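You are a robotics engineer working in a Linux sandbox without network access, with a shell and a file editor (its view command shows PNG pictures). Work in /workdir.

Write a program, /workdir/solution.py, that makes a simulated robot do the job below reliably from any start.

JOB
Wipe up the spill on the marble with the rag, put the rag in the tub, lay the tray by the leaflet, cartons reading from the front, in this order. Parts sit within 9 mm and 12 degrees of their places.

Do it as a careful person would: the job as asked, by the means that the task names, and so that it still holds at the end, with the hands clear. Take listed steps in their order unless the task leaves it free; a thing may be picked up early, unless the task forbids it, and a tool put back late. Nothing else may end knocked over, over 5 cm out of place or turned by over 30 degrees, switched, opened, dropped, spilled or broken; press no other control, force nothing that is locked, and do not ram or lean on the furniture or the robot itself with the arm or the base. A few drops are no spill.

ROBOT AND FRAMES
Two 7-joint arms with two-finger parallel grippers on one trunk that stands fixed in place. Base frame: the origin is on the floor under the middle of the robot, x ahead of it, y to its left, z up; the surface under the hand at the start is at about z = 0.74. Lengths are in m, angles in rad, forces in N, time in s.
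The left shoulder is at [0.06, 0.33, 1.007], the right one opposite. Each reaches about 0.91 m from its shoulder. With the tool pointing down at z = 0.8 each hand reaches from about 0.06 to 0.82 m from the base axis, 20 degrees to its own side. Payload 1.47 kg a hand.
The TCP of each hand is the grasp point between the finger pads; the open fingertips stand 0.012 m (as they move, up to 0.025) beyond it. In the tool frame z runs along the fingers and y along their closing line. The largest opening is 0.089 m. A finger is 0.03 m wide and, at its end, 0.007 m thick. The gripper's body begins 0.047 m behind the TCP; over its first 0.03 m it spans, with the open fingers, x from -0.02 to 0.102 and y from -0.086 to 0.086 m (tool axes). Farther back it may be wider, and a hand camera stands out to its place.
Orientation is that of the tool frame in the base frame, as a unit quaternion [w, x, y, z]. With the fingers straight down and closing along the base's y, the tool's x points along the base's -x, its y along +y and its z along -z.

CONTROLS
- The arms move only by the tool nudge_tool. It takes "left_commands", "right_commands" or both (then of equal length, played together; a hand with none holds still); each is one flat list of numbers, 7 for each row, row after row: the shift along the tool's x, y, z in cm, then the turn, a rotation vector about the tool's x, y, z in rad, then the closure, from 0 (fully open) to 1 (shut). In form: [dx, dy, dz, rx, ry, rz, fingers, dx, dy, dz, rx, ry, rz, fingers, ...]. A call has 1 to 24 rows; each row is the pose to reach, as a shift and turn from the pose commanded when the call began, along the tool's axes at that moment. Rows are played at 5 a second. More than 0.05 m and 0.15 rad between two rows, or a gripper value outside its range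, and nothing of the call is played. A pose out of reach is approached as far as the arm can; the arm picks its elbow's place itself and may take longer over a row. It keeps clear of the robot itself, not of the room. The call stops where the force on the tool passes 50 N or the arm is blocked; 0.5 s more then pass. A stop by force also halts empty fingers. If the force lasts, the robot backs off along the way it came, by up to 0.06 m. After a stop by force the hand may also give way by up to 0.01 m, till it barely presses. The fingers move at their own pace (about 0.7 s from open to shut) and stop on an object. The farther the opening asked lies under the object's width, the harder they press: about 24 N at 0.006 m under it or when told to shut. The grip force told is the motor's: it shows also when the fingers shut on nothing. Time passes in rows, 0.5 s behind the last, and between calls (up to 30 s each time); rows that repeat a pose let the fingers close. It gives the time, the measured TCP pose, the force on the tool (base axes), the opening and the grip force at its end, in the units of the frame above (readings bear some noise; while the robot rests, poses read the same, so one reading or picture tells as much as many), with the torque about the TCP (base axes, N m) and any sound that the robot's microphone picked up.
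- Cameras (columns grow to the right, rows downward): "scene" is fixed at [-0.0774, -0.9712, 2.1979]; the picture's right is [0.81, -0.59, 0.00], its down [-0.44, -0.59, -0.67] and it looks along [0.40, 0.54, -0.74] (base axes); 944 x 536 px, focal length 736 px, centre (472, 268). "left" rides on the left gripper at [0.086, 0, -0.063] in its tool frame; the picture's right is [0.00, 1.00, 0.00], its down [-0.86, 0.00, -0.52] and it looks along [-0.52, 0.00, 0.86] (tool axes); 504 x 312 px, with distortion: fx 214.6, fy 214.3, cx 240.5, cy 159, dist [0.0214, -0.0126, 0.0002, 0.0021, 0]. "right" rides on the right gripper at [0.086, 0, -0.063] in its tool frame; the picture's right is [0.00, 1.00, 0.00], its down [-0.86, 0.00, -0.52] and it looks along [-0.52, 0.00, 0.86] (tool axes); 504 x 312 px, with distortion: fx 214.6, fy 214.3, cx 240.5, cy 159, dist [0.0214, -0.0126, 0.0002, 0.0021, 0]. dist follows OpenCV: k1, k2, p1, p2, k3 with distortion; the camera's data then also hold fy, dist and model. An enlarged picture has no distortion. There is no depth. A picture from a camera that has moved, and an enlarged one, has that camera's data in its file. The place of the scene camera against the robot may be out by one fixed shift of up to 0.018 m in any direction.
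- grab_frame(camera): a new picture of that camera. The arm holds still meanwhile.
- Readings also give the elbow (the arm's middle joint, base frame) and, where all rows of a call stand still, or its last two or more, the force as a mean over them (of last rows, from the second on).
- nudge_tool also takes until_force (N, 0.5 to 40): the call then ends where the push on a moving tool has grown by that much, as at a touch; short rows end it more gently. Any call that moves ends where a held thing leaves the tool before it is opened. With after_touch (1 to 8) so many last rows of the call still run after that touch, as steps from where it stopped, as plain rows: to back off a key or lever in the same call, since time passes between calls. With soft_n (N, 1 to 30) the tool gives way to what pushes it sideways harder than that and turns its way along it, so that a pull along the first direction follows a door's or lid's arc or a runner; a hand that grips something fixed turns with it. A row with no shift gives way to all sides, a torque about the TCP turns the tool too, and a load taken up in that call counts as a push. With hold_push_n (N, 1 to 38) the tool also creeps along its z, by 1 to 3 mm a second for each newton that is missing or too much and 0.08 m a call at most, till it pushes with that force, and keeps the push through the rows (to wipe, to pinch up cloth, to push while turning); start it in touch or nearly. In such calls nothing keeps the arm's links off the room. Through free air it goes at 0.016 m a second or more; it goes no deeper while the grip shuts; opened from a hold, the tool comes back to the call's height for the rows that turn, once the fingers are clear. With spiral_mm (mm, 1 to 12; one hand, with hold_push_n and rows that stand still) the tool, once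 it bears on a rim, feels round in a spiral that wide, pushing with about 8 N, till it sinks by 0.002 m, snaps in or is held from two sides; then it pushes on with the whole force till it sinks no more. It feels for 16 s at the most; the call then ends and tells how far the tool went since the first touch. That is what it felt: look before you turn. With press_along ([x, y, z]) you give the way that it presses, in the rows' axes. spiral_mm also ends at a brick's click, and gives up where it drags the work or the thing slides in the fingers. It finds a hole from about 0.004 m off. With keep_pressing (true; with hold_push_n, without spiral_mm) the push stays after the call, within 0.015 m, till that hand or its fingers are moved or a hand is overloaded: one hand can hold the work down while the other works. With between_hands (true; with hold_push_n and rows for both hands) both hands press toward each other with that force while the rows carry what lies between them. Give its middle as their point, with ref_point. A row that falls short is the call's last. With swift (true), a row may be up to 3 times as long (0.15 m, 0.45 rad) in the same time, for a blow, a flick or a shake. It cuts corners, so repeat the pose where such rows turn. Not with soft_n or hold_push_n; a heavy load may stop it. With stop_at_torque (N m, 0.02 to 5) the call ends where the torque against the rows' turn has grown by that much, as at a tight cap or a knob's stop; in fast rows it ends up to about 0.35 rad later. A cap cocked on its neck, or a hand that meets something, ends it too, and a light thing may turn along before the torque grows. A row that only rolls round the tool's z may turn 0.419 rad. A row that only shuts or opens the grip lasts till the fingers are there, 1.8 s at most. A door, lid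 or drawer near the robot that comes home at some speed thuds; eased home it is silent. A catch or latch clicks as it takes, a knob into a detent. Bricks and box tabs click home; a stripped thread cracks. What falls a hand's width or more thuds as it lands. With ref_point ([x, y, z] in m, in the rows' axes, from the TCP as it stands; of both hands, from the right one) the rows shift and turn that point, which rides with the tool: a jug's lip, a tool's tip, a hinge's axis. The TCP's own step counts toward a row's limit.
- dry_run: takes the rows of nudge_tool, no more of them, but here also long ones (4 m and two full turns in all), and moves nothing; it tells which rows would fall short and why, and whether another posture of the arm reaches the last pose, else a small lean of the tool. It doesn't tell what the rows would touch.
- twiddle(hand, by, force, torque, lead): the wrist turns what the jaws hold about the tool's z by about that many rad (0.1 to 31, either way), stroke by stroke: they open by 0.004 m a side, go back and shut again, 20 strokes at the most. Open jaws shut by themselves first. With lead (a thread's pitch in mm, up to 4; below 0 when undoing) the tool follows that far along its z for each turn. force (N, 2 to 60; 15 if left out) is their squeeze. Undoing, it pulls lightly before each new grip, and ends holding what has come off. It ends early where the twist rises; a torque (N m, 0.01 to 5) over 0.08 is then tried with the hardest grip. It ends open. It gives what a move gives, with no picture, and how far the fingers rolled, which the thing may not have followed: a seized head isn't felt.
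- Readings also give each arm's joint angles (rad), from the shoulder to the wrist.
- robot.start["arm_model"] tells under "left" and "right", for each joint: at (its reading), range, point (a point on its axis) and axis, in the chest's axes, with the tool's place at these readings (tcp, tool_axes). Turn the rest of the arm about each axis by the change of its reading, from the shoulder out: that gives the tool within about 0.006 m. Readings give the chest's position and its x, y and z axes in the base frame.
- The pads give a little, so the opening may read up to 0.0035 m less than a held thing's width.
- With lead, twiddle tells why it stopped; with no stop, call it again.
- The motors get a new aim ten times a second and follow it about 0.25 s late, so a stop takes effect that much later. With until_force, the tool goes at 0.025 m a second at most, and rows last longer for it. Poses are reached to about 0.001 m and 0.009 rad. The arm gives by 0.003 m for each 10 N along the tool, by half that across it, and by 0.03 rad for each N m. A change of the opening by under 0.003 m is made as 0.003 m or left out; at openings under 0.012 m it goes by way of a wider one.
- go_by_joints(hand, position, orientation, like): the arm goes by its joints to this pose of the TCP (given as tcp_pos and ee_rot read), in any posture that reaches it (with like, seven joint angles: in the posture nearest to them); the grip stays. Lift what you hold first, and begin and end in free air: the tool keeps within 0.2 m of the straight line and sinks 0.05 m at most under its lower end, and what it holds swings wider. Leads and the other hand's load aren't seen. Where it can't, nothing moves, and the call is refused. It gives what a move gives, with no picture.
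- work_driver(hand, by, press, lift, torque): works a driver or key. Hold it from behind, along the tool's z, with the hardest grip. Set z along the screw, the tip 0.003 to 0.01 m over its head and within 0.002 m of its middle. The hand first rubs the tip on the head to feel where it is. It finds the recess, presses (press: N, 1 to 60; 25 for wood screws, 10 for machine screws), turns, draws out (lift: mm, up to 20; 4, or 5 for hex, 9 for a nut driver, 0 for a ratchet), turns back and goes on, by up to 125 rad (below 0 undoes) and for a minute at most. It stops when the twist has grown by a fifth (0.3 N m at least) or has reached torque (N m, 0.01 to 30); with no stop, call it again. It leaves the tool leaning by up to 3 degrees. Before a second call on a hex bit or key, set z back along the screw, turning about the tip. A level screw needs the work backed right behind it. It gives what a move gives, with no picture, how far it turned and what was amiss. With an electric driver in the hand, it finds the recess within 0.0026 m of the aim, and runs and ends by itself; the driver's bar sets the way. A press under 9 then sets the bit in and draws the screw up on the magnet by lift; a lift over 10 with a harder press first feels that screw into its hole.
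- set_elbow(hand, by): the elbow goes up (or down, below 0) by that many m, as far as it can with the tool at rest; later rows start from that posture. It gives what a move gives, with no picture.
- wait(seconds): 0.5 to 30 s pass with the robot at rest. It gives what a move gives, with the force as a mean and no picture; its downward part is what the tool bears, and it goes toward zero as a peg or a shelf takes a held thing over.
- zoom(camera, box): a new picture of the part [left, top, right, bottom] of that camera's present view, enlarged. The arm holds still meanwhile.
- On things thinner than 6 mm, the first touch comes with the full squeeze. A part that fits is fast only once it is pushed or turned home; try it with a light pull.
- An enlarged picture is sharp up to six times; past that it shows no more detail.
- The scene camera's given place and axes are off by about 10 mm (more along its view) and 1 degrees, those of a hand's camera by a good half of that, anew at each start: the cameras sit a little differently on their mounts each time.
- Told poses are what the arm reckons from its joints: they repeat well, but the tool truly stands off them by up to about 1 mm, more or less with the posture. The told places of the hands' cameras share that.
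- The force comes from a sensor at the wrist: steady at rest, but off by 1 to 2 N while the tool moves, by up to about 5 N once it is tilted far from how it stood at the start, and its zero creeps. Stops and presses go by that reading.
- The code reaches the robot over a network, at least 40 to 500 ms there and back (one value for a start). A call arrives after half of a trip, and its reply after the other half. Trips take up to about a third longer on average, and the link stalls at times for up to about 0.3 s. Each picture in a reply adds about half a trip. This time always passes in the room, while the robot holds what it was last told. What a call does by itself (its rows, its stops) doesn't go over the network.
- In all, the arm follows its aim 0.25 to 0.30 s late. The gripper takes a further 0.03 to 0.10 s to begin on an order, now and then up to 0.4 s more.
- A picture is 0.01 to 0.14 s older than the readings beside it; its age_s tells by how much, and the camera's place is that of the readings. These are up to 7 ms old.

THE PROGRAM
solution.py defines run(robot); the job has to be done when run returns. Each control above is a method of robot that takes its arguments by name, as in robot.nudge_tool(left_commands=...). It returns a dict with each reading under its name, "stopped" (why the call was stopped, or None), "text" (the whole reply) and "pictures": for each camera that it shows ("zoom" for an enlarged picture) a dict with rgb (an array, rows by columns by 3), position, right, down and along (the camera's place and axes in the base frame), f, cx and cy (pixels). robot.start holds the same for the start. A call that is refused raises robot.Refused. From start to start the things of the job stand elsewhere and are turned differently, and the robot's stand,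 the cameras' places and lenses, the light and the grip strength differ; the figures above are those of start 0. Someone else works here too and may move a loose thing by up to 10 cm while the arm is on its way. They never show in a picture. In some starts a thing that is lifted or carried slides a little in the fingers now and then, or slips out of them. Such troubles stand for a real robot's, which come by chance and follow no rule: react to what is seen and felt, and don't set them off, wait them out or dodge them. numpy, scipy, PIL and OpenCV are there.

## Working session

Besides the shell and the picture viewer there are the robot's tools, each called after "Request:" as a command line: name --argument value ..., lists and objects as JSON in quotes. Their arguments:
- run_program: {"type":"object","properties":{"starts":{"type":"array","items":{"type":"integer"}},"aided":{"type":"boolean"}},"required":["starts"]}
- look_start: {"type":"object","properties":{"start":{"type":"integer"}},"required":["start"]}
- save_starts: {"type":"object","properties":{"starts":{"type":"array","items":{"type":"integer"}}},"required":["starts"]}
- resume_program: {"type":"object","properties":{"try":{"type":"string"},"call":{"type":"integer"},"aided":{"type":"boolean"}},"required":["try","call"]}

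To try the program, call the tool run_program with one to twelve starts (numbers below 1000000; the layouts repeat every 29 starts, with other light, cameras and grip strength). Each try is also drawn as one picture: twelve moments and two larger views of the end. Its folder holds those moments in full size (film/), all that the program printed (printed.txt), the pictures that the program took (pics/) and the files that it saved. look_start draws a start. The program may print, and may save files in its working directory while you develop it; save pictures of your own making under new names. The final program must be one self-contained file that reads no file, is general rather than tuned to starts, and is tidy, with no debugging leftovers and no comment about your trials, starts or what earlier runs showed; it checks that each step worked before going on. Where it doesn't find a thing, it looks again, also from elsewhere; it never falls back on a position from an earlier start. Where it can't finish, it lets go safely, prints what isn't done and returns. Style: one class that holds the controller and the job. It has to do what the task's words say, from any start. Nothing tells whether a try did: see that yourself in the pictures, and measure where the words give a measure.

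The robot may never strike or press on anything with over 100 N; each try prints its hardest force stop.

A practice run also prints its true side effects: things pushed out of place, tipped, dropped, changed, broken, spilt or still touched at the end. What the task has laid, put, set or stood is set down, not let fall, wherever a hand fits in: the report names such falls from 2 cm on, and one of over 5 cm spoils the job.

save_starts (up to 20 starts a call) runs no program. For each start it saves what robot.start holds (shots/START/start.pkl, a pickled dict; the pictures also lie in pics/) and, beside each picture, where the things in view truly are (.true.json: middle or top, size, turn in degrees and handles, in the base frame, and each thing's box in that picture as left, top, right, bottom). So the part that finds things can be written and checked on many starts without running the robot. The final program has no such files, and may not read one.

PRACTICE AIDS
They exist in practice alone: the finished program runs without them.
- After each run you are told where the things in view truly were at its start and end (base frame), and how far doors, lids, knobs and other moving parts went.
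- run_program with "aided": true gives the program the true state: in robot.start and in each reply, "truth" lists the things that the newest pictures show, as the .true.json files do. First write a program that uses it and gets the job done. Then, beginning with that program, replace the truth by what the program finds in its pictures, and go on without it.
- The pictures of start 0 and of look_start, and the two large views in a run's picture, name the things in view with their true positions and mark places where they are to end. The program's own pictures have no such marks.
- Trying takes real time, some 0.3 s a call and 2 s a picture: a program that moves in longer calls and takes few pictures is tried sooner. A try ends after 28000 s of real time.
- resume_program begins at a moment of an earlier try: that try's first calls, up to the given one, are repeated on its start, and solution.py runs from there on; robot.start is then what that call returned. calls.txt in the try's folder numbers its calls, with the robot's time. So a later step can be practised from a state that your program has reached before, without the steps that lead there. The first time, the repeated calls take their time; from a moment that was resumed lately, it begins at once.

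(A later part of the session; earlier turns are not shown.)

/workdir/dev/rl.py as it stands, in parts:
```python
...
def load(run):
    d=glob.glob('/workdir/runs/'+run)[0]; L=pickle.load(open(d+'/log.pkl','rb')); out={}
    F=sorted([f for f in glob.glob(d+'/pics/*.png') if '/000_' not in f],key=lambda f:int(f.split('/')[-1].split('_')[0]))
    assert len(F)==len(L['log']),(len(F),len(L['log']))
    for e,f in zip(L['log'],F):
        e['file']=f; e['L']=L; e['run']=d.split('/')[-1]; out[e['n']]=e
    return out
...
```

Request:
run_program --starts '[26,27,28,29,31,32,33,34,35,36,37,38]' --aided true

```text
start 26: the program ran to its end; ended at 455 s after 301 calls; force stops 0; side effects: none; picture: runs/020_start26/film.png
truly, at the start (base frame, m): rag middle [0.558, -0.402, 0.751], its own corners [[0.521, -0.338, 0.743], [0.513, -0.354, 0.745], [0.494, -0.355, 0.743], [0.511, -0.342, 0.758]], 30% lying open; tub top [0.728, -0.45, 0.744], turned -90.0 degrees; guest tray middle [0.603, 0.022, 0.748], turned -85.0 degrees; dental kit carton middle [0.451, 0.301, 0.749], turned -106.0 degrees; comb carton middle [0.533, 0.301, 0.749], turned -91.0 degrees; soap carton middle [0.671, 0.389, 0.749], turned -9.0 degrees; shower cap carton middle [0.762, 0.219, 0.749], turned -56.0 degrees; sewing kit carton middle [0.639, 0.294, 0.749], turned -92.0 degrees; shampoo bottle middle [0.639, -0.227, 0.769], turned -49.0 degrees; conditioner bottle middle [0.745, -0.231, 0.769], turned -133.0 degrees; bath gel bottle middle [0.804, -0.105, 0.769], turned -149.0 degrees; tub middle [0.728, -0.45, 0.76], turned -90.0 degrees
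truly, at the end (base frame, m): rag middle [0.73, -0.454, 0.764], its own corners [[0.701, -0.434, 0.747], [0.692, -0.421, 0.747], [0.667, -0.411, 0.748], [0.685, -0.402, 0.751]], 23% lying open; tub top [0.728, -0.45, 0.744], turned -90.0 degrees; guest tray middle [0.603, 0.022, 0.748], turned -85.0 degrees; dental kit carton middle [0.597, 0.0, 0.752], turned -84.0 degrees; comb carton middle [0.55, -0.006, 0.752], turned -85.0 degrees; soap carton middle [0.642, 0.07, 0.752], turned -85.0 degrees; shower cap carton middle [0.649, 0.001, 0.752], turned -84.0 degrees; sewing kit carton middle [0.655, -0.064, 0.752], turned -84.0 degrees; shampoo bottle middle [0.642, 0.131, 0.772], turned -53.0 degrees; conditioner bottle middle [0.594, 0.129, 0.772], turned -118.0 degrees; bath gel bottle middle [0.545, 0.123, 0.772], turned -74.0 degrees
done: finding the things
done: wiping up the spill
done: putting the rag in the tub
the dental kit is in its place
the comb is in its place
the sewing kit is in its place
the shower cap is in its place
the soap is in its place
the bath gel is in its place
the conditioner is in its place
the shampoo is in its place
done: laying the tray
TRUE -85.0 dental -1,1 1 t0 | comb 1,-0 0 t0 | sewing 1,0 1 t0 | shower 3,-0 1 t0 | soap 1,-1 0 t0 | bath g 0,-1  t0 | condit -1,0  t0 | shampo 1,0  t0
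calls 301 pics 102 sim 454.9 real 873

start 27: the program ran to its end; ended at 574 s after 342 calls; force stops 0; side effects: none; picture: runs/020_start27/film.png
truly, at the start (base frame, m): rag middle [0.608, -0.352, 0.751], its own corners [[0.571, -0.287, 0.743], [0.563, -0.304, 0.745], [0.544, -0.304, 0.743], [0.561, -0.291, 0.758]], 30% lying open; tub top [0.778, -0.4, 0.744], turned -90.0 degrees; guest tray middle [0.601, 0.084, 0.748], turned -22.0 degrees; dental kit carton middle [0.527, 0.336, 0.749], turned -89.0 degrees; comb carton middle [0.635, 0.33, 0.749], turned -90.0 degrees; soap carton middle [0.817, 0.342, 0.749], turned -111.0 degrees; shower cap carton middle [0.728, 0.273, 0.749], turned -99.0 degrees; sewing kit carton middle [0.701, 0.36, 0.749], turned -115.0 degrees; shampoo bottle middle [0.709, -0.129, 0.769], turned 125.0 degrees; conditioner bottle middle [0.816, -0.087, 0.769], turned -137.0 degrees; bath gel bottle middle [0.632, -0.153, 0.769], turned 148.0 degrees
truly, at the end (base frame, m): rag middle [0.782, -0.402, 0.765], its own corners [[0.765, -0.378, 0.747], [0.75, -0.364, 0.747], [0.722, -0.357, 0.747], [0.737, -0.349, 0.749]], 23% lying open; tub top [0.778, -0.4, 0.744], turned -90.0 degrees; guest tray middle [0.603, 0.07, 0.748], turned -90.0 degrees; dental kit carton middle [0.595, 0.046, 0.752], turned -89.0 degrees; comb carton middle [0.549, 0.047, 0.752], turned -90.0 degrees; soap carton middle [0.645, 0.114, 0.752], turned -89.0 degrees; shower cap carton middle [0.646, 0.047, 0.752], turned -90.0 degrees; sewing kit carton middle [0.647, -0.02, 0.752], turned -89.0 degrees; shampoo bottle middle [0.651, 0.175, 0.772], turned 117.0 degrees; conditioner bottle middle [0.602, 0.175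, 0.772], turned -67.0 degrees; bath gel bottle middle [0.554, 0.174, 0.772], turned 138.0 degrees
done: finding the things
done: wiping up the spill
done: putting the rag in the tub
the dental kit is in its place
the comb is in its place
the sewing kit is in its place
the shower cap is in its place
the soap is in its place
the bath gel is in its place
the conditioner is in its place
the shampoo is in its place
done: laying the tray
TRUE -90.0 dental 2,1 1 t0 | comb 1,1 0 t0 | sewing 1,0 1 t0 | shower 1,-1 0 t0 | soap 1,-2 1 t0 | bath g 2,-1  t0 | condit 1,-1  t0 | shampo 1,0  t0
calls 342 pics 118 sim 574.0 real 1110

start 28: the program ran to its end; ended at 603 s after 314 calls; force stops 0; side effects: none; picture: runs/020_start28/film.png
truly, at the start (base frame, m): rag middle [0.558, -0.302, 0.751], its own corners [[0.521, -0.237, 0.743], [0.513, -0.254, 0.745], [0.494, -0.254, 0.743], [0.511, -0.241, 0.758]], 30% lying open; tub top [0.728, -0.35, 0.744], turned -90.0 degrees; guest tray middle [0.614, 0.075, 0.748], turned -100.0 degrees; dental kit carton middle [0.435, 0.373, 0.749], turned -67.0 degrees; comb carton middle [0.586, 0.449, 0.749], turned -96.0 degrees; soap carton middle [0.812, 0.407, 0.749], turned -106.0 degrees; shower cap carton middle [0.768, 0.301, 0.749], turned -105.0 degrees; sewing kit carton middle [0.678, 0.403, 0.749], turned -86.0 degrees; shampoo bottle middle [0.782, 0.043, 0.769], turned -172.0 degrees; conditioner bottle middle [0.782, 0.156, 0.769], turned 46.0 degrees; bath gel bottle middle [0.587, -0.122, 0.769], turned 99.0 degrees
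truly, at the end (base frame, m): rag middle [0.731, -0.352, 0.763], its own corners [[0.709, -0.327, 0.747], [0.697, -0.309, 0.747], [0.674, -0.301, 0.747], [0.69, -0.293, 0.749]], 24% lying open; tub top [0.728, -0.35, 0.744], turned -90.0 degrees; guest tray middle [0.614, 0.075, 0.748], turned -100.0 degrees; dental kit carton middle [0.603, 0.056, 0.752], turned -99.0 degrees; comb carton middle [0.556, 0.062, 0.752], turned -99.0 degrees; soap carton middle [0.664, 0.111, 0.752], turned -99.0 degrees; shower cap carton middle [0.653, 0.045, 0.752], turned -100.0 degrees; sewing kit carton middle [0.644, -0.021, 0.752], turned -99.0 degrees; shampoo bottle middle [0.678, 0.172, 0.772], turned 109.0 degrees; conditioner bottle middle [0.632, 0.179, 0.772], turned 46.0 degrees; bath gel bottle middle [0.583, 0.186, 0.772], turned 119.0 degrees
done: finding the things
done: wiping up the spill
done: putting the rag in the tub
the dental kit is in its place
the comb is in its place
the sewing kit is in its place
the shower cap is in its place
the soap is in its place
the bath gel is in its place
the conditioner is in its place
the shampoo is in its place
done: laying the tray
TRUE -100.0 dental -1,1 1 t0 | comb 1,0 1 t0 | sewing 0,2 1 t0 | shower 1,-0 0 t0 | soap 1,-1 1 t0 | bath g 2,-2  t0 | condit 0,-0  t0 | shampo -1,-2  t0
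calls 314 pics 117 sim 602.9 real 1077

start 29: the program ran to its end; ended at 662 s after 355 calls; force stops 0; side effects: none; picture: runs/020_start29/film.png
truly, at the start (base frame, m): rag middle [0.558, -0.302, 0.751], its own corners [[0.521, -0.237, 0.743], [0.513, -0.254, 0.745], [0.494, -0.254, 0.743], [0.511, -0.241, 0.758]], 30% lying open; tub top [0.728, -0.35, 0.744], turned -90.0 degrees; guest tray middle [0.599, 0.097, 0.748], turned -80.0 degrees; dental kit carton middle [0.454, 0.406, 0.749], turned -102.0 degrees; comb carton middle [0.56, 0.385, 0.749], turned -86.0 degrees; soap carton middle [0.778, 0.484, 0.749], turned 116.0 degrees; shower cap carton middle [0.664, 0.344, 0.749], turned -73.0 degrees; sewing kit carton middle [0.679, 0.44, 0.749], turned -52.0 degrees; shampoo bottle middle [0.672, -0.165, 0.769], turned -137.0 degrees; conditioner bottle middle [0.585, -0.106, 0.769], turned -84.0 degrees; bath gel bottle middle [0.68, -0.094, 0.769], turned 9.0 degrees; tub middle [0.728, -0.35, 0.76], turned -90.0 degrees; leaflet middle [0.852, 0.148, 0.873], turned -87.0 degrees
truly, at the end (base frame, m): rag middle [0.73, -0.355, 0.764], its own corners [[0.7, -0.33, 0.747], [0.691, -0.322, 0.747], [0.667, -0.318, 0.747], [0.683, -0.307, 0.751]], 23% lying open; tub top [0.728, -0.35, 0.744], turned -90.0 degrees; guest tray middle [0.599, 0.097, 0.748], turned -80.0 degrees; dental kit carton middle [0.594, 0.076, 0.752], turned -81.0 degrees; comb carton middle [0.549, 0.066, 0.752], turned -80.0 degrees; soap carton middle [0.634, 0.149, 0.752], turned -80.0 degrees; shower cap carton middle [0.646, 0.081, 0.752], turned -80.0 degrees; sewing kit carton middle [0.658, 0.015, 0.752], turned -79.0 degrees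; shampoo bottle middle [0.629, 0.209, 0.772], turned -135.0 degrees; conditioner bottle middle [0.582, 0.201, 0.772], turned -83.0 degrees; bath gel bottle middle [0.534, 0.193, 0.772], turned 48.0 degrees
done: finding the things
done: wiping up the spill
done: putting the rag in the tub
the dental kit is in its place
the comb is in its place
the sewing kit is in its place
the shower cap is in its place
the soap is in its place
the bath gel is in its place
the conditioner is in its place
the shampoo is in its place
done: laying the tray
TRUE -80.0 dental -2,0 -1 t0 | comb -0,0 0 t0 | sewing 2,-0 1 t0 | shower 2,-0 0 t0 | soap -0,-1 0 t0 | bath g 0,1  t0 | condit 1,1  t0 | shampo 1,1  t0
calls 355 pics 117 sim 662.1 real 1146

start 31: the program ran to its end; ended at 519 s after 317 calls; force stops 0; side effects: none; picture: runs/020_start31/film.png
truly, at the start (base frame, m): rag middle [0.558, -0.352, 0.751], its own corners [[0.521, -0.287, 0.743], [0.513, -0.304, 0.745], [0.494, -0.304, 0.743], [0.511, -0.291, 0.758]], 30% lying open; tub top [0.728, -0.4, 0.744], turned -90.0 degrees; guest tray middle [0.599, 0.081, 0.748], turned -90.0 degrees; dental kit carton middle [0.451, 0.293, 0.749], turned -97.0 degrees; comb carton middle [0.548, 0.388, 0.749], turned -71.0 degrees; soap carton middle [0.737, 0.453, 0.749], turned -77.0 degrees; shower cap carton middle [0.673, 0.265, 0.749], turned -90.0 degrees; sewing kit carton middle [0.657, 0.336, 0.749], turned -89.0 degrees; shampoo bottle middle [0.501, -0.261, 0.769], turned -94.0 degrees; conditioner bottle middle [0.625, -0.179, 0.769], turned 114.0 degrees; bath gel bottle middle [0.683, -0.264, 0.769], turned 76.0 degrees; tub middle [0.728, -0.4, 0.76], turned -90.0 degrees
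truly, at the end (base frame, m): rag middle [0.73, -0.406, 0.765], its own corners [[0.699, -0.376, 0.747], [0.69, -0.374, 0.75], [0.668, -0.369, 0.75], [0.684, -0.357, 0.755]], 22% lying open; tub top [0.728, -0.4, 0.744], turned -90.0 degrees; guest tray middle [0.599, 0.081, 0.748], turned -90.0 degrees; dental kit carton middle [0.591, 0.059, 0.752], turned -91.0 degrees; comb carton middle [0.544, 0.058, 0.752], turned -90.0 degrees; soap carton middle [0.644, 0.125, 0.752], turned -90.0 degrees; shower cap carton middle [0.644, 0.058, 0.752], turned -90.0 degrees; sewing kit carton middle [0.644, -0.011, 0.752], turned -89.0 degrees; shampoo bottle middle [0.648, 0.186, 0.772], turned -84.0 degrees; conditioner bottle middle [0.602, 0.187, 0.772], turned 123.0 degrees; bath gel bottle middle [0.551, 0.188, 0.772], turned 126.0 degrees
done: finding the things
done: wiping up the spill
done: putting the rag in the tub
the dental kit is in its place
the comb is in its place
the sewing kit is in its place
the shower cap is in its place
the soap is in its place
the bath gel is in its place
the conditioner is in its place
the shampoo is in its place
done: laying the tray
TRUE -90.0 dental 0,1 -1 t0 | comb 1,0 0 t0 | sewing 3,1 1 t0 | shower 1,1 0 t0 | soap 1,1 0 t0 | bath g -1,0  t0 | condit -0,3  t0 | shampo 1,1  t0
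calls 317 pics 109 sim 518.4 real 991

start 32: the program ran to its end; ended at 594 s after 395 calls; force stops 0; side effects: none; picture: runs/020_start32/film.png
truly, at the start (base frame, m): rag middle [0.558, -0.302, 0.751], its own corners [[0.521, -0.237, 0.743], [0.513, -0.254, 0.745], [0.494, -0.254, 0.743], [0.511, -0.241, 0.758]], 30% lying open; tub top [0.728, -0.35, 0.744], turned -90.0 degrees; guest tray middle [0.597, 0.093, 0.748], turned -83.0 degrees; dental kit carton middle [0.471, 0.381, 0.749], turned -59.0 degrees; comb carton middle [0.579, 0.367, 0.749], turned -98.0 degrees; soap carton middle [0.731, 0.482, 0.749], turned -115.0 degrees; shower cap carton middle [0.655, 0.3, 0.749], turned -109.0 degrees; sewing kit carton middle [0.683, 0.403, 0.749], turned -86.0 degrees; shampoo bottle middle [0.647, -0.139, 0.769], turned 106.0 degrees; conditioner bottle middle [0.696, -0.135, 0.769], turned -108.0 degrees; bath gel bottle middle [0.816, -0.188, 0.769], turned 80.0 degrees; leaflet middle [0.865, 0.217, 0.873], turned -93.0 degrees
truly, at the end (base frame, m): rag middle [0.731, -0.356, 0.764], its own corners [[0.708, -0.331, 0.747], [0.693, -0.321, 0.747], [0.667, -0.317, 0.747], [0.684, -0.306, 0.749]], 23% lying open; tub top [0.728, -0.35, 0.744], turned -90.0 degrees; guest tray middle [0.597, 0.093, 0.748], turned -83.0 degrees; dental kit carton middle [0.593, 0.071, 0.752], turned -83.0 degrees; comb carton middle [0.546, 0.063, 0.752], turned -83.0 degrees; soap carton middle [0.635, 0.142, 0.752], turned -83.0 degrees; shower cap carton middle [0.643, 0.076, 0.752], turned -83.0 degrees; sewing kit carton middle [0.652, 0.006, 0.752], turned -83.0 degrees; shampoo bottle middle [0.634, 0.204, 0.772],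 turned 143.0 degrees; conditioner bottle middle [0.585, 0.198, 0.772], turned -92.0 degrees; bath gel bottle middle [0.537, 0.19, 0.772], turned 156.0 degrees
done: finding the things
done: wiping up the spill
done: putting the rag in the tub
the dental kit met something above its place
the dental kit met something above its place
the dental kit is in its place
the comb is in its place
the sewing kit is in its place
the shower cap is in its place
the soap met something above its place
the soap met something above its place
the soap is in its place
the bath gel is in its place
the conditioner is in its place
the shampoo is in its place
done: laying the tray
TRUE -83.0 dental -1,2 0 t0 | comb 2,1 0 t0 | sewing 4,-0 0 t0 | shower 0,-0 0 t0 | soap 1,-0 0 t0 | bath g 2,0  t0 | condit 0,1  t0 | shampo 0,2  t0
calls 395 pics 128 sim 593.9 real 1145

start 33: the program ran to its end; ended at 484 s after 318 calls; force stops 0; side effects: none; picture: runs/020_start33/film.png
truly, at the start (base frame, m): rag middle [0.558, -0.302, 0.751], its own corners [[0.521, -0.237, 0.743], [0.513, -0.254, 0.745], [0.494, -0.254, 0.743], [0.511, -0.241, 0.758]], 30% lying open; tub top [0.728, -0.35, 0.744], turned -90.0 degrees; guest tray middle [0.612, 0.095, 0.748], turned -86.0 degrees; dental kit carton middle [0.403, 0.386, 0.749], turned -54.0 degrees; comb carton middle [0.527, 0.386, 0.749], turned -77.0 degrees; soap carton middle [0.7, 0.536, 0.749], turned -30.0 degrees; shower cap carton middle [0.618, 0.334, 0.749], turned 43.0 degrees; sewing kit carton middle [0.684, 0.443, 0.749], turned -93.0 degrees; shampoo bottle middle [0.659, -0.111, 0.769], turned 172.0 degrees; conditioner bottle middle [0.744, 0.084, 0.769], turned 124.0 degrees; bath gel bottle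 middle [0.749, -0.114, 0.769], turned -141.0 degrees; tub middle [0.728, -0.35, 0.76], turned -90.0 degrees
truly, at the end (base frame, m): rag middle [0.731, -0.35, 0.76], its own corners [[0.698, -0.298, 0.747], [0.689, -0.304, 0.749], [0.67, -0.303, 0.747], [0.688, -0.291, 0.763]], 26% lying open; tub top [0.728, -0.35, 0.744], turned -90.0 degrees; guest tray middle [0.612, 0.095, 0.748], turned -86.0 degrees; dental kit carton middle [0.604, 0.071, 0.752], turned -86.0 degrees; comb carton middle [0.558, 0.069, 0.752], turned -86.0 degrees; soap carton middle [0.653, 0.143, 0.752], turned -86.0 degrees; shower cap carton middle [0.657, 0.075, 0.752], turned -85.0 degrees; sewing kit carton middle [0.661, 0.009, 0.752], turned -86.0 degrees; shampoo bottle middle [0.653, 0.204, 0.772], turned -172.0 degrees; conditioner bottle middle [0.606, 0.203, 0.772], turned 137.0 degrees; bath gel bottle middle [0.556, 0.197, 0.772], turned -66.0 degrees
done: finding the things
done: wiping up the spill
done: putting the rag in the tub
the dental kit is in its place
the comb is in its place
the sewing kit is in its place
the shower cap is in its place
the soap is in its place
the bath gel is in its place
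the conditioner is in its place
the shampoo is in its place
done: laying the tray
TRUE -86.0 dental 1,-1 0 t0 | comb 0,-1 0 t0 | sewing 0,-1 0 t0 | shower 1,-1 1 t0 | soap -0,0 0 t0 | bath g 0,-1  t0 | condit -2,2  t0 | shampo 0,1  t0
calls 318 pics 108 sim 483.7 real 933

start 34: the program ran to its end; ended at 652 s after 357 calls; force stops 0; side effects: none; picture: runs/020_start34/film.png
truly, at the start (base frame, m): rag middle [0.558, -0.302, 0.751], its own corners [[0.521, -0.237, 0.743], [0.513, -0.254, 0.745], [0.494, -0.254, 0.743], [0.511, -0.241, 0.758]], 30% lying open; tub top [0.735, -0.243, 0.744], turned 78.0 degrees; guest tray middle [0.605, 0.102, 0.748], turned -84.0 degrees; dental kit carton middle [0.439, 0.4, 0.749], turned -88.0 degrees; comb carton middle [0.558, 0.422, 0.749], turned -93.0 degrees; soap carton middle [0.761, 0.494, 0.749], turned -100.0 degrees; shower cap carton middle [0.639, 0.304, 0.749], turned -75.0 degrees; sewing kit carton middle [0.752, 0.334, 0.749], turned -56.0 degrees; shampoo bottle middle [0.74, 0.02, 0.769], turned -125.0 degrees; conditioner bottle middle [0.585, -0.13, 0.769], turned -108.0 degrees; bath gel bottle middle [0.793, 0.111, 0.769], turned 26.0 degrees; tub middle [0.735, -0.243, 0.76], turned 78.0 degrees
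truly, at the end (base frame, m): rag middle [0.735, -0.25, 0.765], its own corners [[0.712, -0.216, 0.747], [0.702, -0.21, 0.748], [0.683, -0.201, 0.749], [0.699, -0.192, 0.754]], 23% lying open; tub top [0.735, -0.243, 0.744], turned 78.0 degrees; guest tray middle [0.605, 0.102, 0.748], turned -84.0 degrees; dental kit carton middle [0.598, 0.08, 0.752], turned -84.0 degrees; comb carton middle [0.552, 0.072, 0.752], turned -84.0 degrees; soap carton middle [0.643, 0.151, 0.752], turned -84.0 degrees; shower cap carton middle [0.652, 0.084, 0.752], turned -83.0 degrees; sewing kit carton middle [0.658, 0.016, 0.752], turned -84.0 degrees; shampoo bottle middle [0.641, 0.212, 0.772], turned -88.0 degrees; conditioner bottle middle [0.593, 0.206, 0.772], turned -72.0 degrees; bath gel bottle middle [0.545, 0.201, 0.772], turned 62.0 degrees
done: finding the things
done: wiping up the spill
done: putting the rag in the tub
the dental kit met something above its place
the dental kit is in its place
the comb slipped out of the hand
the comb is in its place
the sewing kit is in its place
the shower cap is in its place
the soap is in its place
the bath gel is in its place
the conditioner is in its place
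the shampoo is in its place
done: laying the tray
TRUE -84.0 dental -1,-1 0 t0 | comb 2,-1 0 t0 | sewing 2,-0 0 t0 | shower 1,1 1 t0 | soap 0,-1 0 t0 | bath g 1,-1  t0 | condit 1,-1  t0 | shampo 0,-1  t0
calls 357 pics 117 sim 652.0 real 1085

start 35: the program ran to its end; ended at 728 s after 426 calls; force stops 0; side effects: none; picture: runs/020_start35/film.png
truly, at the start (base frame, m): rag middle [0.558, -0.302, 0.751], its own corners [[0.521, -0.237, 0.743], [0.513, -0.254, 0.745], [0.494, -0.254, 0.743], [0.511, -0.241, 0.758]], 30% lying open; tub top [0.728, -0.35, 0.744], turned -90.0 degrees; guest tray middle [0.596, 0.092, 0.748], turned -78.0 degrees; dental kit carton middle [0.405, 0.333, 0.749], turned 63.0 degrees; comb carton middle [0.532, 0.373, 0.749], turned -69.0 degrees; soap carton middle [0.707, 0.513, 0.749], turned 60.0 degrees; shower cap carton middle [0.714, 0.325, 0.749], turned -65.0 degrees; sewing kit carton middle [0.68, 0.414, 0.749], turned -108.0 degrees; shampoo bottle middle [0.615, -0.115, 0.769], turned -142.0 degrees; conditioner bottle middle [0.744, -0.016, 0.769], turned -106.0 degrees; bath gel bottle middle [0.592, -0.198, 0.769], turned 136.0 degrees
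truly, at the end (base frame, m): rag middle [0.731, -0.351, 0.763], its own corners [[0.704, -0.302, 0.747], [0.69, -0.31, 0.749], [0.669, -0.307, 0.75], [0.687, -0.295, 0.759]], 25% lying open; tub top [0.728, -0.35, 0.744], turned -90.0 degrees; guest tray middle [0.596, 0.092, 0.748], turned -78.0 degrees; dental kit carton middle [0.594, 0.071, 0.752], turned -78.0 degrees; comb carton middle [0.546, 0.058, 0.752], turned -78.0 degrees; soap carton middle [0.629, 0.145, 0.752], turned -78.0 degrees; shower cap carton middle [0.644, 0.077, 0.752], turned -78.0 degrees; sewing kit carton middle [0.657, 0.013, 0.752], turned -78.0 degrees; shampoo bottle middle [0.622, 0.205, 0.772], turned -139.0 degrees; conditioner bottle middle [0.574, 0.194, 0.772], turned 177.0 degrees; bath gel bottle middle [0.527, 0.185, 0.772], turned 137.0 degrees
done: finding the things
done: wiping up the spill
done: putting the rag in the tub
the dental kit slipped out of the hand
the dental kit is in its place
the comb is in its place
the sewing kit met something above its place
the sewing kit is in its place
the shower cap is in its place
the soap slipped out of the hand
the soap met something above its place
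the soap is in its place
the bath gel is in its place
the conditioner is in its place
the shampoo is in its place
done: laying the tray
TRUE -78.0 dental -2,2 0 t0 | comb 1,-1 0 t0 | sewing 1,-1 0 t0 | shower 3,-0 0 t0 | soap 0,-1 0 t0 | bath g 1,-0  t0 | condit 2,-0  t0 | shampo 1,1  t0
calls 426 pics 145 sim 728.0 real 1191

start 36: the program ran to its end; ended at 492 s after 272 calls; force stops 0; side effects: none; picture: runs/020_start36/film.png
truly, at the start (base frame, m): rag middle [0.558, -0.302, 0.751], its own corners [[0.521, -0.237, 0.743], [0.513, -0.254, 0.745], [0.494, -0.254, 0.743], [0.511, -0.241, 0.758]], 30% lying open; tub top [0.745, -0.251, 0.744], turned 86.0 degrees; guest tray middle [0.596, 0.087, 0.748], turned -87.0 degrees; dental kit carton middle [0.429, 0.394, 0.749], turned -78.0 degrees; comb carton middle [0.556, 0.367, 0.749], turned -77.0 degrees; soap carton middle [0.739, 0.483, 0.749], turned -117.0 degrees; shower cap carton middle [0.678, 0.31, 0.749], turned -114.0 degrees; sewing kit carton middle [0.661, 0.398, 0.749], turned -88.0 degrees; shampoo bottle middle [0.781, -0.106, 0.769], turned -161.0 degrees; conditioner bottle middle [0.752, 0.224, 0.769], turned -48.0 degrees; bath gel bottle middle [0.727, -0.091, 0.769], turned 63.0 degrees
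truly, at the end (base frame, m): rag middle [0.747, -0.256, 0.764], its own corners [[0.718, -0.232, 0.747], [0.71, -0.22, 0.747], [0.686, -0.211, 0.75], [0.704, -0.202, 0.752]], 24% lying open; tub top [0.745, -0.251, 0.744], turned 86.0 degrees; guest tray middle [0.596, 0.087, 0.748], turned -87.0 degrees; dental kit carton middle [0.588, 0.067, 0.752], turned -87.0 degrees; comb carton middle [0.542, 0.061, 0.752], turned -87.0 degrees; soap carton middle [0.636, 0.134, 0.752], turned -87.0 degrees; shower cap carton middle [0.641, 0.067, 0.752], turned -86.0 degrees; sewing kit carton middle [0.646, -0.002, 0.752], turned -86.0 degrees; shampoo bottle middle [0.637, 0.195, 0.772], turned 152.0 degrees; conditioner bottle middle [0.589, 0.192, 0.772], turned -54.0 degrees; bath gel bottle middle [0.541, 0.189, 0.772], turned 37.0 degrees
done: finding the things
done: wiping up the spill
done: putting the rag in the tub
the dental kit is in its place
the comb is in its place
the sewing kit is in its place
the shower cap is in its place
the soap is in its place
the bath gel is in its place
the conditioner is in its place
the shampoo is in its place
done: laying the tray
TRUE -87.0 dental -2,-0 0 t0 | comb 1,-0 0 t0 | sewing 2,1 1 t0 | shower 0,-0 1 t0 | soap 0,-2 0 t0 | bath g 1,-2  t0 | condit 1,-1  t0 | shampo 0,-1  t0
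calls 272 pics 96 sim 491.8 real 961

start 37: the program ran to its end; ended at 507 s after 347 calls; force stops 0; side effects: none; picture: runs/020_start37/film.png
truly, at the start (base frame, m): rag middle [0.558, -0.302, 0.751], its own corners [[0.521, -0.237, 0.743], [0.513, -0.254, 0.745], [0.494, -0.254, 0.743], [0.511, -0.241, 0.758]], 30% lying open; tub top [0.728, -0.35, 0.744], turned -90.0 degrees; guest tray middle [0.56, 0.082, 0.748], turned 19.0 degrees; dental kit carton middle [0.525, 0.428, 0.749], turned -78.0 degrees; comb carton middle [0.596, 0.331, 0.749], turned -90.0 degrees; soap carton middle [0.745, 0.4, 0.749], turned -83.0 degrees; shower cap carton middle [0.667, 0.325, 0.749], turned 88.0 degrees; sewing kit carton middle [0.661, 0.447, 0.749], turned -80.0 degrees; shampoo bottle middle [0.663, -0.182, 0.769], turned -151.0 degrees; conditioner bottle middle [0.799, 0.233, 0.769], turned -133.0 degrees; bath gel bottle middle [0.752, 0.272, 0.769], turned 79.0 degrees; tub middle [0.728, -0.35, 0.76], turned -90.0 degrees
truly, at the end (base frame, m): rag middle [0.731, -0.353, 0.763], its own corners [[0.704, -0.336, 0.747], [0.697, -0.314, 0.747], [0.669, -0.309, 0.747], [0.686, -0.3, 0.749]], 24% lying open; tub top [0.728, -0.35, 0.744], turned -90.0 degrees; guest tray middle [0.563, 0.06, 0.748], turned 85.0 degrees; dental kit carton middle [0.553, 0.04, 0.752], turned -94.0 degrees; comb carton middle [0.506, 0.042, 0.752], turned -94.0 degrees; soap carton middle [0.608, 0.102, 0.752], turned -94.0 degrees; shower cap carton middle [0.604, 0.034, 0.752], turned -94.0 degrees; sewing kit carton middle [0.6, -0.032, 0.752], turned -94.0 degrees; shampoo bottle middle [0.619, 0.163, 0.772], turned -146.0 degrees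; conditioner bottle middle [0.571, 0.165, 0.772], turned -150.0 degrees; bath gel bottle middle [0.522, 0.17, 0.772], turned 85.0 degrees
done: finding the things
done: wiping up the spill
done: putting the rag in the tub
the dental kit slipped out of the hand
the dental kit is in its place
the comb is in its place
the sewing kit is in its place
the shower cap is in its place
the soap is in its place
the bath gel is in its place
the conditioner met something above its place
the conditioner is in its place
the shampoo is in its place
done: laying the tray
TRUE 85.0 dental -1,0 1 t0 | comb 1,-0 1 t0 | sewing -1,1 1 t0 | shower 0,-1 1 t0 | soap -1,-3 1 t0 | bath g -0,-2  t0 | condit 1,-1  t0 | shampo -1,-1  t0
calls 347 pics 116 sim 506.9 real 1010

start 38: the program ran to its end; ended at 593 s after 309 calls; force stops 0; side effects: none; picture: runs/020_start38/film.png
truly, at the start (base frame, m): rag middle [0.558, -0.302, 0.751], its own corners [[0.521, -0.237, 0.743], [0.513, -0.254, 0.745], [0.494, -0.254, 0.743], [0.511, -0.241, 0.758]], 30% lying open; tub top [0.731, -0.303, 0.744], turned -83.0 degrees; guest tray middle [0.542, 0.134, 0.748], turned -2.0 degrees; dental kit carton middle [0.418, 0.328, 0.749], turned -126.0 degrees; comb carton middle [0.571, 0.404, 0.749], turned -102.0 degrees; soap carton middle [0.722, 0.513, 0.749], turned -57.0 degrees; shower cap carton middle [0.726, 0.282, 0.749], turned -62.0 degrees; sewing kit carton middle [0.674, 0.43, 0.749], turned -81.0 degrees; shampoo bottle middle [0.644, -0.046, 0.769], turned -161.0 degrees; conditioner bottle middle [0.796, -0.096, 0.769], turned 82.0 degrees; bath gel bottle middle [0.703, -0.061, 0.769], turned 97.0 degrees; tub middle [0.731, -0.303, 0.76], turned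 -83.0 degrees
truly, at the end (base frame, m): rag middle [0.736, -0.306, 0.764], its own corners [[0.705, -0.29, 0.747], [0.694, -0.281, 0.747], [0.667, -0.274, 0.749], [0.682, -0.263, 0.752]], 24% lying open; tub top [0.731, -0.303, 0.744], turned -83.0 degrees; guest tray middle [0.541, 0.133, 0.748], turned -90.0 degrees; dental kit carton middle [0.532, 0.11, 0.752], turned -89.0 degrees; comb carton middle [0.486, 0.111, 0.752], turned -89.0 degrees; soap carton middle [0.584, 0.177, 0.752], turned -90.0 degrees; shower cap carton middle [0.585, 0.111, 0.752], turned -89.0 degrees; sewing kit carton middle [0.585, 0.045, 0.752], turned -90.0 degrees; shampoo bottle middle [0.589, 0.239, 0.772], turned -150.0 degrees; conditioner bottle middle [0.54, 0.238, 0.772], turned 172.0 degrees; bath gel bottle middle [0.492, 0.238, 0.772], turned 67.0 degrees
done: finding the things
done: wiping up the spill
done: putting the rag in the tub
the dental kit is in its place
the comb is in its place
the sewing kit is in its place
the shower cap is in its place
the soap is in its place
the bath gel is in its place
the conditioner is in its place
the shampoo is in its place
done: laying the tray
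TRUE -90.0 dental 1,-0 1 t0 | comb 0,-0 1 t0 | sewing -1,-0 0 t0 | shower 0,-0 1 t0 | soap 1,-1 0 t0 | bath g 1,-1  t0 | condit 1,-1  t0 | shampo 0,-0  t0
calls 309 pics 103 sim 593.1 real 1081
```

```bash
cd /workdir && grep -h camera runs/020_*/spy.txt | grep right | sed 's/.*\] \[/[/' | tr '\n' ' '; echo; for s in 32 34; do echo == $s; awk '/locate (left|right) rag/ && !f {next} /pick dental/{f=1} f' runs/020_start$s/spy.txt | cut -c1-190 | sed -n 1,42p; done
```

```text
[np.float64(0.2), np.float64(0.25)] [np.float64(0.29), np.float64(0.18)] [np.float64(0.28), np.float64(0.21)] [np.float64(0.18), np.float64(0.21)] [np.float64(0.24), np.float64(0.24)] [np.float64(0.22), np.float64(0.2)] [np.float64(0.16), np.float64(0.24)] [np.float64(0.22), np.float64(0.22)] [np.float64(0.17), np.float64(0.27)] [np.float64(0.25), np.float64(0.26)] [np.float64(0.16), np.float64(0.29)] [np.float64(0.24), np.float64(0.18)] 
== 32
[113 175s r666] pick dental kit left [ 0.464  0.394  0.771  2.116 -0.   ] -> [ 0.59   0.086  0.774  1.683 -0.   ] cost 0.0
[120 185s r675]   picked True 0.0276 [1.585, -0.937, -1.744, 2.374, -1.197, 1.016, -0.375]
[125 194s r685]   touch 5.0 above aim z 0.7835 [-0.4, 0.8, 0.0]
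[129 203s r696]   touch 24.0 above aim z 0.7790 [-0.8, 0.2, 0.1]
[129 203s r696]   release dental kit [0.466 0.394 0.779 2.112 0.007]
[131 206s r700]  find dental kit missed
[131 206s r700]   untwist left [1.435, -0.853, -1.445, 2.325, -0.932, 1.18, -0.497]
[132 209s r702]   swing left
[137 215s r709]   locate left dental kit at [0.474 0.381] err [-0.2  0.3] 0.0 tilt 0
[137 215s r710] pick dental kit left [ 0.466  0.394  0.771  2.112 -0.   ] -> [ 0.59   0.086  0.774  1.683 -0.   ] cost 0.0
[144 225s r720]   picked True 0.0276 [0.333, 0.213, -0.469, 2.466, 0.211, 0.49, -1.342]
[149 234s r731]   touch 2.0 above aim z 0.7805 [-0.5, -0.5, 1.0]
[152 242s r741]   touch 23.2 above aim z 0.7782 [-0.3, 0.1, 0.5]
[152 242s r741]   release dental kit [0.467 0.394 0.778 2.108 0.   ]
[154 244s r744]  find dental kit missed
[158 249s r749]   locate left dental kit at [0.475 0.383] err [-0.1  0.9] -0.2 tilt 0
[158 249s r749] pick dental kit left [ 0.467  0.396  0.771  2.108 -0.   ] -> [ 0.59   0.086  0.774  1.683 -0.   ] cost 0.0
[165 259s r760]   picked True 0.0276 [0.374, 0.225, -0.511, 2.45, 0.234, 0.511, -1.365]
[171 269s r771]   touch 8.7 above aim z 0.7752 [-0.7, 0.4, 0.5]
[171 269s r771]   release dental kit [0.592 0.086 0.775 1.687 0.   ]
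[173 272s r774]  find tray 
[176 276s r779]   locate left tray at [0.597 0.093] err [ 0.3 -0.4] -0.1 tilt 0
[177 276s r780]   locate left dental kit at [0.593 0.072] err [-0.3  0.6] -0.4 tilt 0
[177 276s r780]  find comb 
[180 280s r784]   locate left comb at [0.579 0.367] err [ 0.1 -0.2] -0.4 tilt 0
[180 280s r785] pick comb left [ 0.581  0.382  0.771  1.424 -0.   ] -> [ 0.544  0.079  0.774  1.691 -0.   ] cost 2.1
[187 291s r794]   picked True 0.0273 [0.4, 0.539, -0.524, 2.007, 0.412, 0.698, -2.103]
[192 300s r803]   touch 8.3 above aim z 0.7748 [-0.3, -0.2, 0.5]
[192 300s r803]   release comb [ 0.544  0.079  0.775  1.684 -0.   ]
[194 304s r806]  find tray 
[197 308s r811]   locate left tray at [0.597 0.093] err [ 0.4 -0.4] -0.1 tilt 0
[198 308s r812]   locate left comb at [0.546 0.064] err [0.3 0.6] -0.2 tilt 0
[198 308s r812]  find sewing kit 
[201 312s r817]   locate left sewing kit at [0.683 0.404] err [0.2 1. ] -0.3 tilt 0
[201 312s r817] pick sewing kit left [0.678 0.404 0.772 3.207 0.25 ] -> [0.646 0.009 0.775 3.261 0.25 ] cost 0.2
[208 321s r825]   picked True 0.0508 [0.377, 0.723, -0.543, 1.806, 0.696, 0.532, -0.517]
[212 329s r833]   touch 0.9 above aim z 0.7799 [-0.8, -0.1, 0.0]
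[212 329s r833]   release sewing kit [0.646 0.009 0.78  3.263 0.253]
[214 332s r836]  find tray 
[217 335s r841]   locate left tray at [0.597 0.092] err [ 0.4 -0.5] -0.2 tilt 0
[218 335s r843]   locate left sewing kit at [0.652 0.01 ] err [1.3 0. ] -0.1 tilt 0
[218 335s r843]  find shower cap 
== 34
[109 210s r666] pick dental kit left [ 0.438  0.416  0.771  1.601 -0.   ] -> [ 0.596  0.095  0.774  1.677 -0.   ] cost 0.3
[117 227s r678]   picked True 0.0273 [0.456, 0.169, -0.649, 2.539, 0.225, 0.483, -1.925]
[121 236s r687]   touch 1.5 above aim z 0.7800 [-0.2, 0.1, 0.6]
[124 245s r695]   touch 21.6 above aim z 0.7766 [-0.4, -0.1, 0.4]
[124 245s r695]   release dental kit [0.438 0.414 0.777 1.61  0.004]
[126 248s r697]  find dental kit missed
[131 257s r706]   locate left dental kit at [0.438 0.4  ] err [-0.8  1.1] 0.3 tilt 0
[131 257s r706] pick dental kit left [ 0.438  0.415  0.771  1.61  -0.   ] -> [ 0.596  0.095  0.774  1.677 -0.   ] cost 0.2
[139 274s r718]   picked True 0.0276 [0.312, 0.152, -0.511, 2.545, 0.166, 0.473, -1.869]
[144 285s r727]   touch 8.0 above aim z 0.7745 [0.0, -0.2, 0.7]
[144 285s r727]   release dental kit [0.597 0.095 0.774 1.676 0.006]
[146 289s r730]  find tray 
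[149 293s r734]   locate left tray at [0.604 0.101] err [-1.2 -1. ] 0.5 tilt 0
[150 293s r735]   locate left dental kit at [0.597 0.08 ] err [-0.7 -0.4] 0.0 tilt 0
[150 293s r735]  find comb 
[153 298s r740]   locate left comb at [0.558 0.423] err [-0.3  0.8] -0.4 tilt 0
[153 298s r740] pick comb left [ 0.559  0.438  0.771  1.512 -0.   ] -> [ 0.55   0.088  0.774  1.684 -0.   ] cost 2.1
[160 313s r750]   picked True 0.0273 [0.445, 0.559, -0.686, 2.051, 0.538, 0.723, -2.215]
[162 317s r755] STOP stopped in row 9 (left hand): the held thing left the tool; the commanded pose is now the measured one
[162 317s r755]   release comb [ 0.553  0.219  0.806  1.623 -0.003]
[164 321s r757]  find tray 
[167 326s r761]   locate left tray at [0.604 0.101] err [-0.7 -1. ] 0.6 tilt 0
[168 326s r763]   locate left dental kit at [0.598 0.08 ] err [0.  0.1] 0.0 tilt 0
[168 326s r763]   locate left comb NO
[168 326s r763]  find comb missed
[171 330s r768]   locate left comb at [0.555 0.292] err [-0.1  0.1] 0.2 tilt 6 PROPPED z 0.759/0.759 tilt 6
[171 330s r769] pick comb left [0.555 0.309 0.78  1.575 0.107] -> [ 0.385  0.32   0.771  3.142 -0.   ] cost 0.1
[178 346s r780]   picked True 0.0276 [2.159, -0.709, -2.105, 2.096, -0.724, 0.789, -1.08]
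[183 357s r792]   touch 7.9 above aim z 0.7714 [-0.2, 0.0, 0.4]
[183 357s r792]   release comb [0.385 0.319 0.771 3.136 0.004]
[185 361s r794]  find comb 
[189 365s r800]   locate left comb NO
[192 372s r805]   locate left comb at [0.4   0.319] err [-0.9  0.4] -0.3 tilt 0
[192 372s r806] pick comb left [0.385 0.319 0.771 3.136 0.004] -> [ 0.55   0.088  0.774  1.687 -0.   ] cost 1.9
[199 385s r814]   picked True 0.0273 [1.197, -0.091, -1.206, 2.766, -0.211, 0.414, 0.178]
[204 396s r826]   touch 7.5 above aim z 0.7740 [0.2, -0.2, 0.8]
[204 396s r826]   release comb [0.551 0.087 0.774 1.681 0.004]
[206 400s r829]  find tray 
[209 405s r833]   locate left tray at [0.604 0.101] err [-1.1 -1. ] 0.5 tilt 0
[210 405s r835]   locate left comb at [0.552 0.072] err [-0.1  0.2] 0.3 tilt 0
[210 405s r835]  find sewing kit 
[213 410s r842]   locate left sewing kit at [0.751 0.334] err [-0.7 -0.1] 0.3 tilt 0
```

```bash
cd /workdir && python - <<'E'
import glob,re
for f in sorted(glob.glob('runs/020_*/spy.txt')):
    L=open(f).read().split('\n'); out=[]; cur=None
    for i,l in enumerate(L):
        m=re.search(r'\] pick (.*?) (left|right) \[(.*?)\] -> \[(.*?)\]',l)
        if m and m.group(4).strip(): cur=(m.group(1),float(m.group(3).split()[2]),float(m.group(4).split()[2]),float(m.group(3).split()[4])); first=True
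        m=re.search(r'touch .* z ([\d.]+)',l)
        if m and cur:
            z=float(m.group(1)); d=(z-cur[2 if first else 1])*1000
            if first and d>2.5 or not first: out.append('%s%s %.1f'%(cur[0][:4],'' if first else ' back',d))
            first=False
        if 'release' in l: cur=None
        if 'STOP' in l: out.append('SLIP '+(cur[0][:4] if cur else 'rag'))
        if 'picked False' in l: out.append('nopick')
        if ' NO' in l and int(l[1:].split()[0])>45: out.append('NO:'+l.split('locate')[1].split()[1][:4]+'@'+l[1:].split()[0])
    print(f[9:16],out)
E
```

```text
start26 ['nopick']
start27 ['nopick']
start28 []
start29 ['dent 4.7']
start31 []
start32 ['dent 9.5', 'dent back 8.0', 'dent 6.5', 'dent back 7.2', 'sewi 4.9', 'soap 6.5', 'soap back 6.2', 'soap 6.2', 'soap back 6.8']
start33 ['nopick', 'show 4.7']
start34 ['dent 6.0', 'dent back 5.6', 'SLIP comb', 'NO:comb@168', 'NO:comb@189']
start35 ['nopick', 'SLIP dent', 'NO:comb@200', 'sewi 6.7', 'sewi back 8.4', 'sewi 4.2', 'SLIP soap', 'soap 6.5', 'soap back 6.5', 'bath 2.6']
start36 []
start37 ['SLIP dent', 'show 3.9', 'cond 10.5', 'cond back 10.6']
start38 []
```

```bash
cd /workdir && for s in 26 27 33 35; do echo == $s; grep -B2 -A7 'picked False' runs/020_start$s/spy.txt | grep -E 'pick|locate' | cut -c1-130; done; grep -B3 -A3 '^\[200 ' runs/020_start35/spy.txt | cut -c1-130;  python dev/rl.py 020_start34:comb:166,168,188,189 020_start35:comb:199,200
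```

```text
== 26
[101 154s r578]   locate left dental kit at [0.451 0.3  ] err [-0.  -0.6] -0.1 tilt 0
[101 154s r578] pick dental kit left [ 0.455  0.315  0.771  1.29  -0.   ] -> [ 0.596  0.015  0.774  1.658 -0.   ] cost 0.3
[107 164s r587]   picked False 0.0453 [0.733, -0.157, -0.688, 2.447, -0.134, 0.82, -1.709]
[111 170s r593]   locate left dental kit at [0.421 0.235] err [-0.3 -0.2] -0.4 tilt 0
[111 170s r593] pick dental kit left [ 0.425  0.249  0.771  1.285 -0.   ] -> [ 0.596  0.015  0.774  1.658 -0.   ] cost 0.2
[118 182s r604]   picked True 0.0276 [0.784, 0.112, -0.545, 2.601, 0.134, 0.447, -1.735]
== 27
[213 364s r871]   locate left shower cap at [0.728 0.272] err [ 0.4 -1. ] -0.3 tilt 0
[213 364s r871] pick shower cap left [0.723 0.273 0.772 2.979 0.25 ] -> [0.642 0.047 0.775 3.151 0.25 ] cost 1.4
[219 373s r879]   picked False 0.0689 [0.429, 0.613, -0.435, 1.58, 0.375, 0.768, -0.305]
[223 376s r884]   locate left shower cap at [0.768 0.215] err [ 1.3 -0.5] -0.2 tilt 0
[223 376s r884] pick shower cap left [0.763 0.215 0.772 2.982 0.25 ] -> [0.642 0.047 0.775 3.151 0.25 ] cost 1.5
[230 385s r893]   picked True 0.0508 [0.414, 0.939, -0.356, 1.337, 0.431, 0.684, -0.237]
== 33
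[194 299s r736]   locate left shower cap at [0.618 0.334] err [0.  0.4] 0.1 tilt 0
[194 299s r736] pick shower cap left [ 0.618  0.334  0.769  3.894 -0.   ] -> [ 0.657  0.076  0.772  1.643 -0.   ] cost 2.0
[196 302s r739]   picked False 0.0887 [0.271, 0.424, -0.312, 1.826, 0.159, 0.911, 0.639]
[199 305s r743]   locate left shower cap at [0.618 0.334] err [0.  0.4] 0.1 tilt 0
[199 305s r743] pick shower cap left [ 0.618  0.334  0.769  3.894 -0.   ] -> [ 0.657  0.076  0.772  1.643 -0.   ] cost 2.0
[206 314s r750]   picked True 0.052 [0.274, 0.588, -0.305, 1.869, 0.246, 0.717, 0.583]
== 35
[70 112s r133]   locate right shampoo at [ 0.617 -0.115] err [1.7 0.3] 0.0 tilt 0
[70 112s r134] pick shampoo right [ 0.617 -0.115  0.787  3.142 -0.   ] -> [ 0.44  -0.04   0.787  3.142 -0.   ] cost 0.0
[76 122s r142]   picked False 0.0395 [0.178, 0.475, 0.241, 1.557, -0.12, 1.124, 0.442]
[80 125s r148]   locate right shampoo at [ 0.616 -0.115] err [1.3 0.1] 0.0 tilt 0
[80 125s r148] pick shampoo right [ 0.616 -0.115  0.787  3.142 -0.   ] -> [ 0.44  -0.04   0.787  3.142 -0.   ] cost 0.0
[87 138s r159]   picked True 0.0227 [0.173, 0.651, 0.232, 1.682, -0.19, 0.831, 0.489]
[194 335s r784]   release comb [ 0.543  0.073  0.774  1.781 -0.002]
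[196 338s r786]  find tray 
[199 343s r792]   locate left tray at [0.595 0.092] err [-0.6 -0.4] 0.1 tilt 0
[200 343s r794]   locate left comb NO
[200 343s r794]  find comb 
[203 346s r798]   locate left comb at [0.546 0.059] err [-0.3  0.6] -0.3 tilt 0
[203 346s r798]  find sewing kit 
[207 352s r805]   locate left sewing kit at [0.68  0.414] err [0.1 0.3] 0.2 tilt 0Traceback (most recent call last):
  File "/workdir/dev/rl.py", line 41, in <module>
    e=E[int(n)]; j,v=job(e); im=(255*(v.rgb/255.)**0.8).astype(np.uint8); s=''
      ~^^^^^^^^
KeyError: 166
```

```bash
cd /workdir && python - <<'E'
import sys; sys.path.insert(0,'dev')
from rl import *
for r,lo,hi in (('020_start34',165,192),('020_start35',197,203),('020_start33',194,197),('020_start35',71,77)):
    print(r,[(n,e['where'][-2]) for n,e in load(r).items() if lo<=n<=hi])
E
```

```text
020_start34 [(167, 'views_of'), (168, 'locate'), (170, 'views_of'), (171, 'locate'), (173, 'still_there'), (176, 'still_there'), (188, 'views_of'), (189, 'locate'), (191, 'views_of'), (192, 'locate')]
020_start35 [(199, 'views_of'), (200, 'locate'), (202, 'views_of'), (203, 'locate')]
020_start33 [(194, 'locate'), (196, 'still_there')]
020_start35 [(72, 'still_there'), (75, 'still_there')]
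```

```bash
cd /workdir && python dev/rl.py 020_start34:comb:167,188,189 020_start35:comb:199,200 020_start33:shower:196 020_start35:sham:72,75
```

```text
(no output)
```

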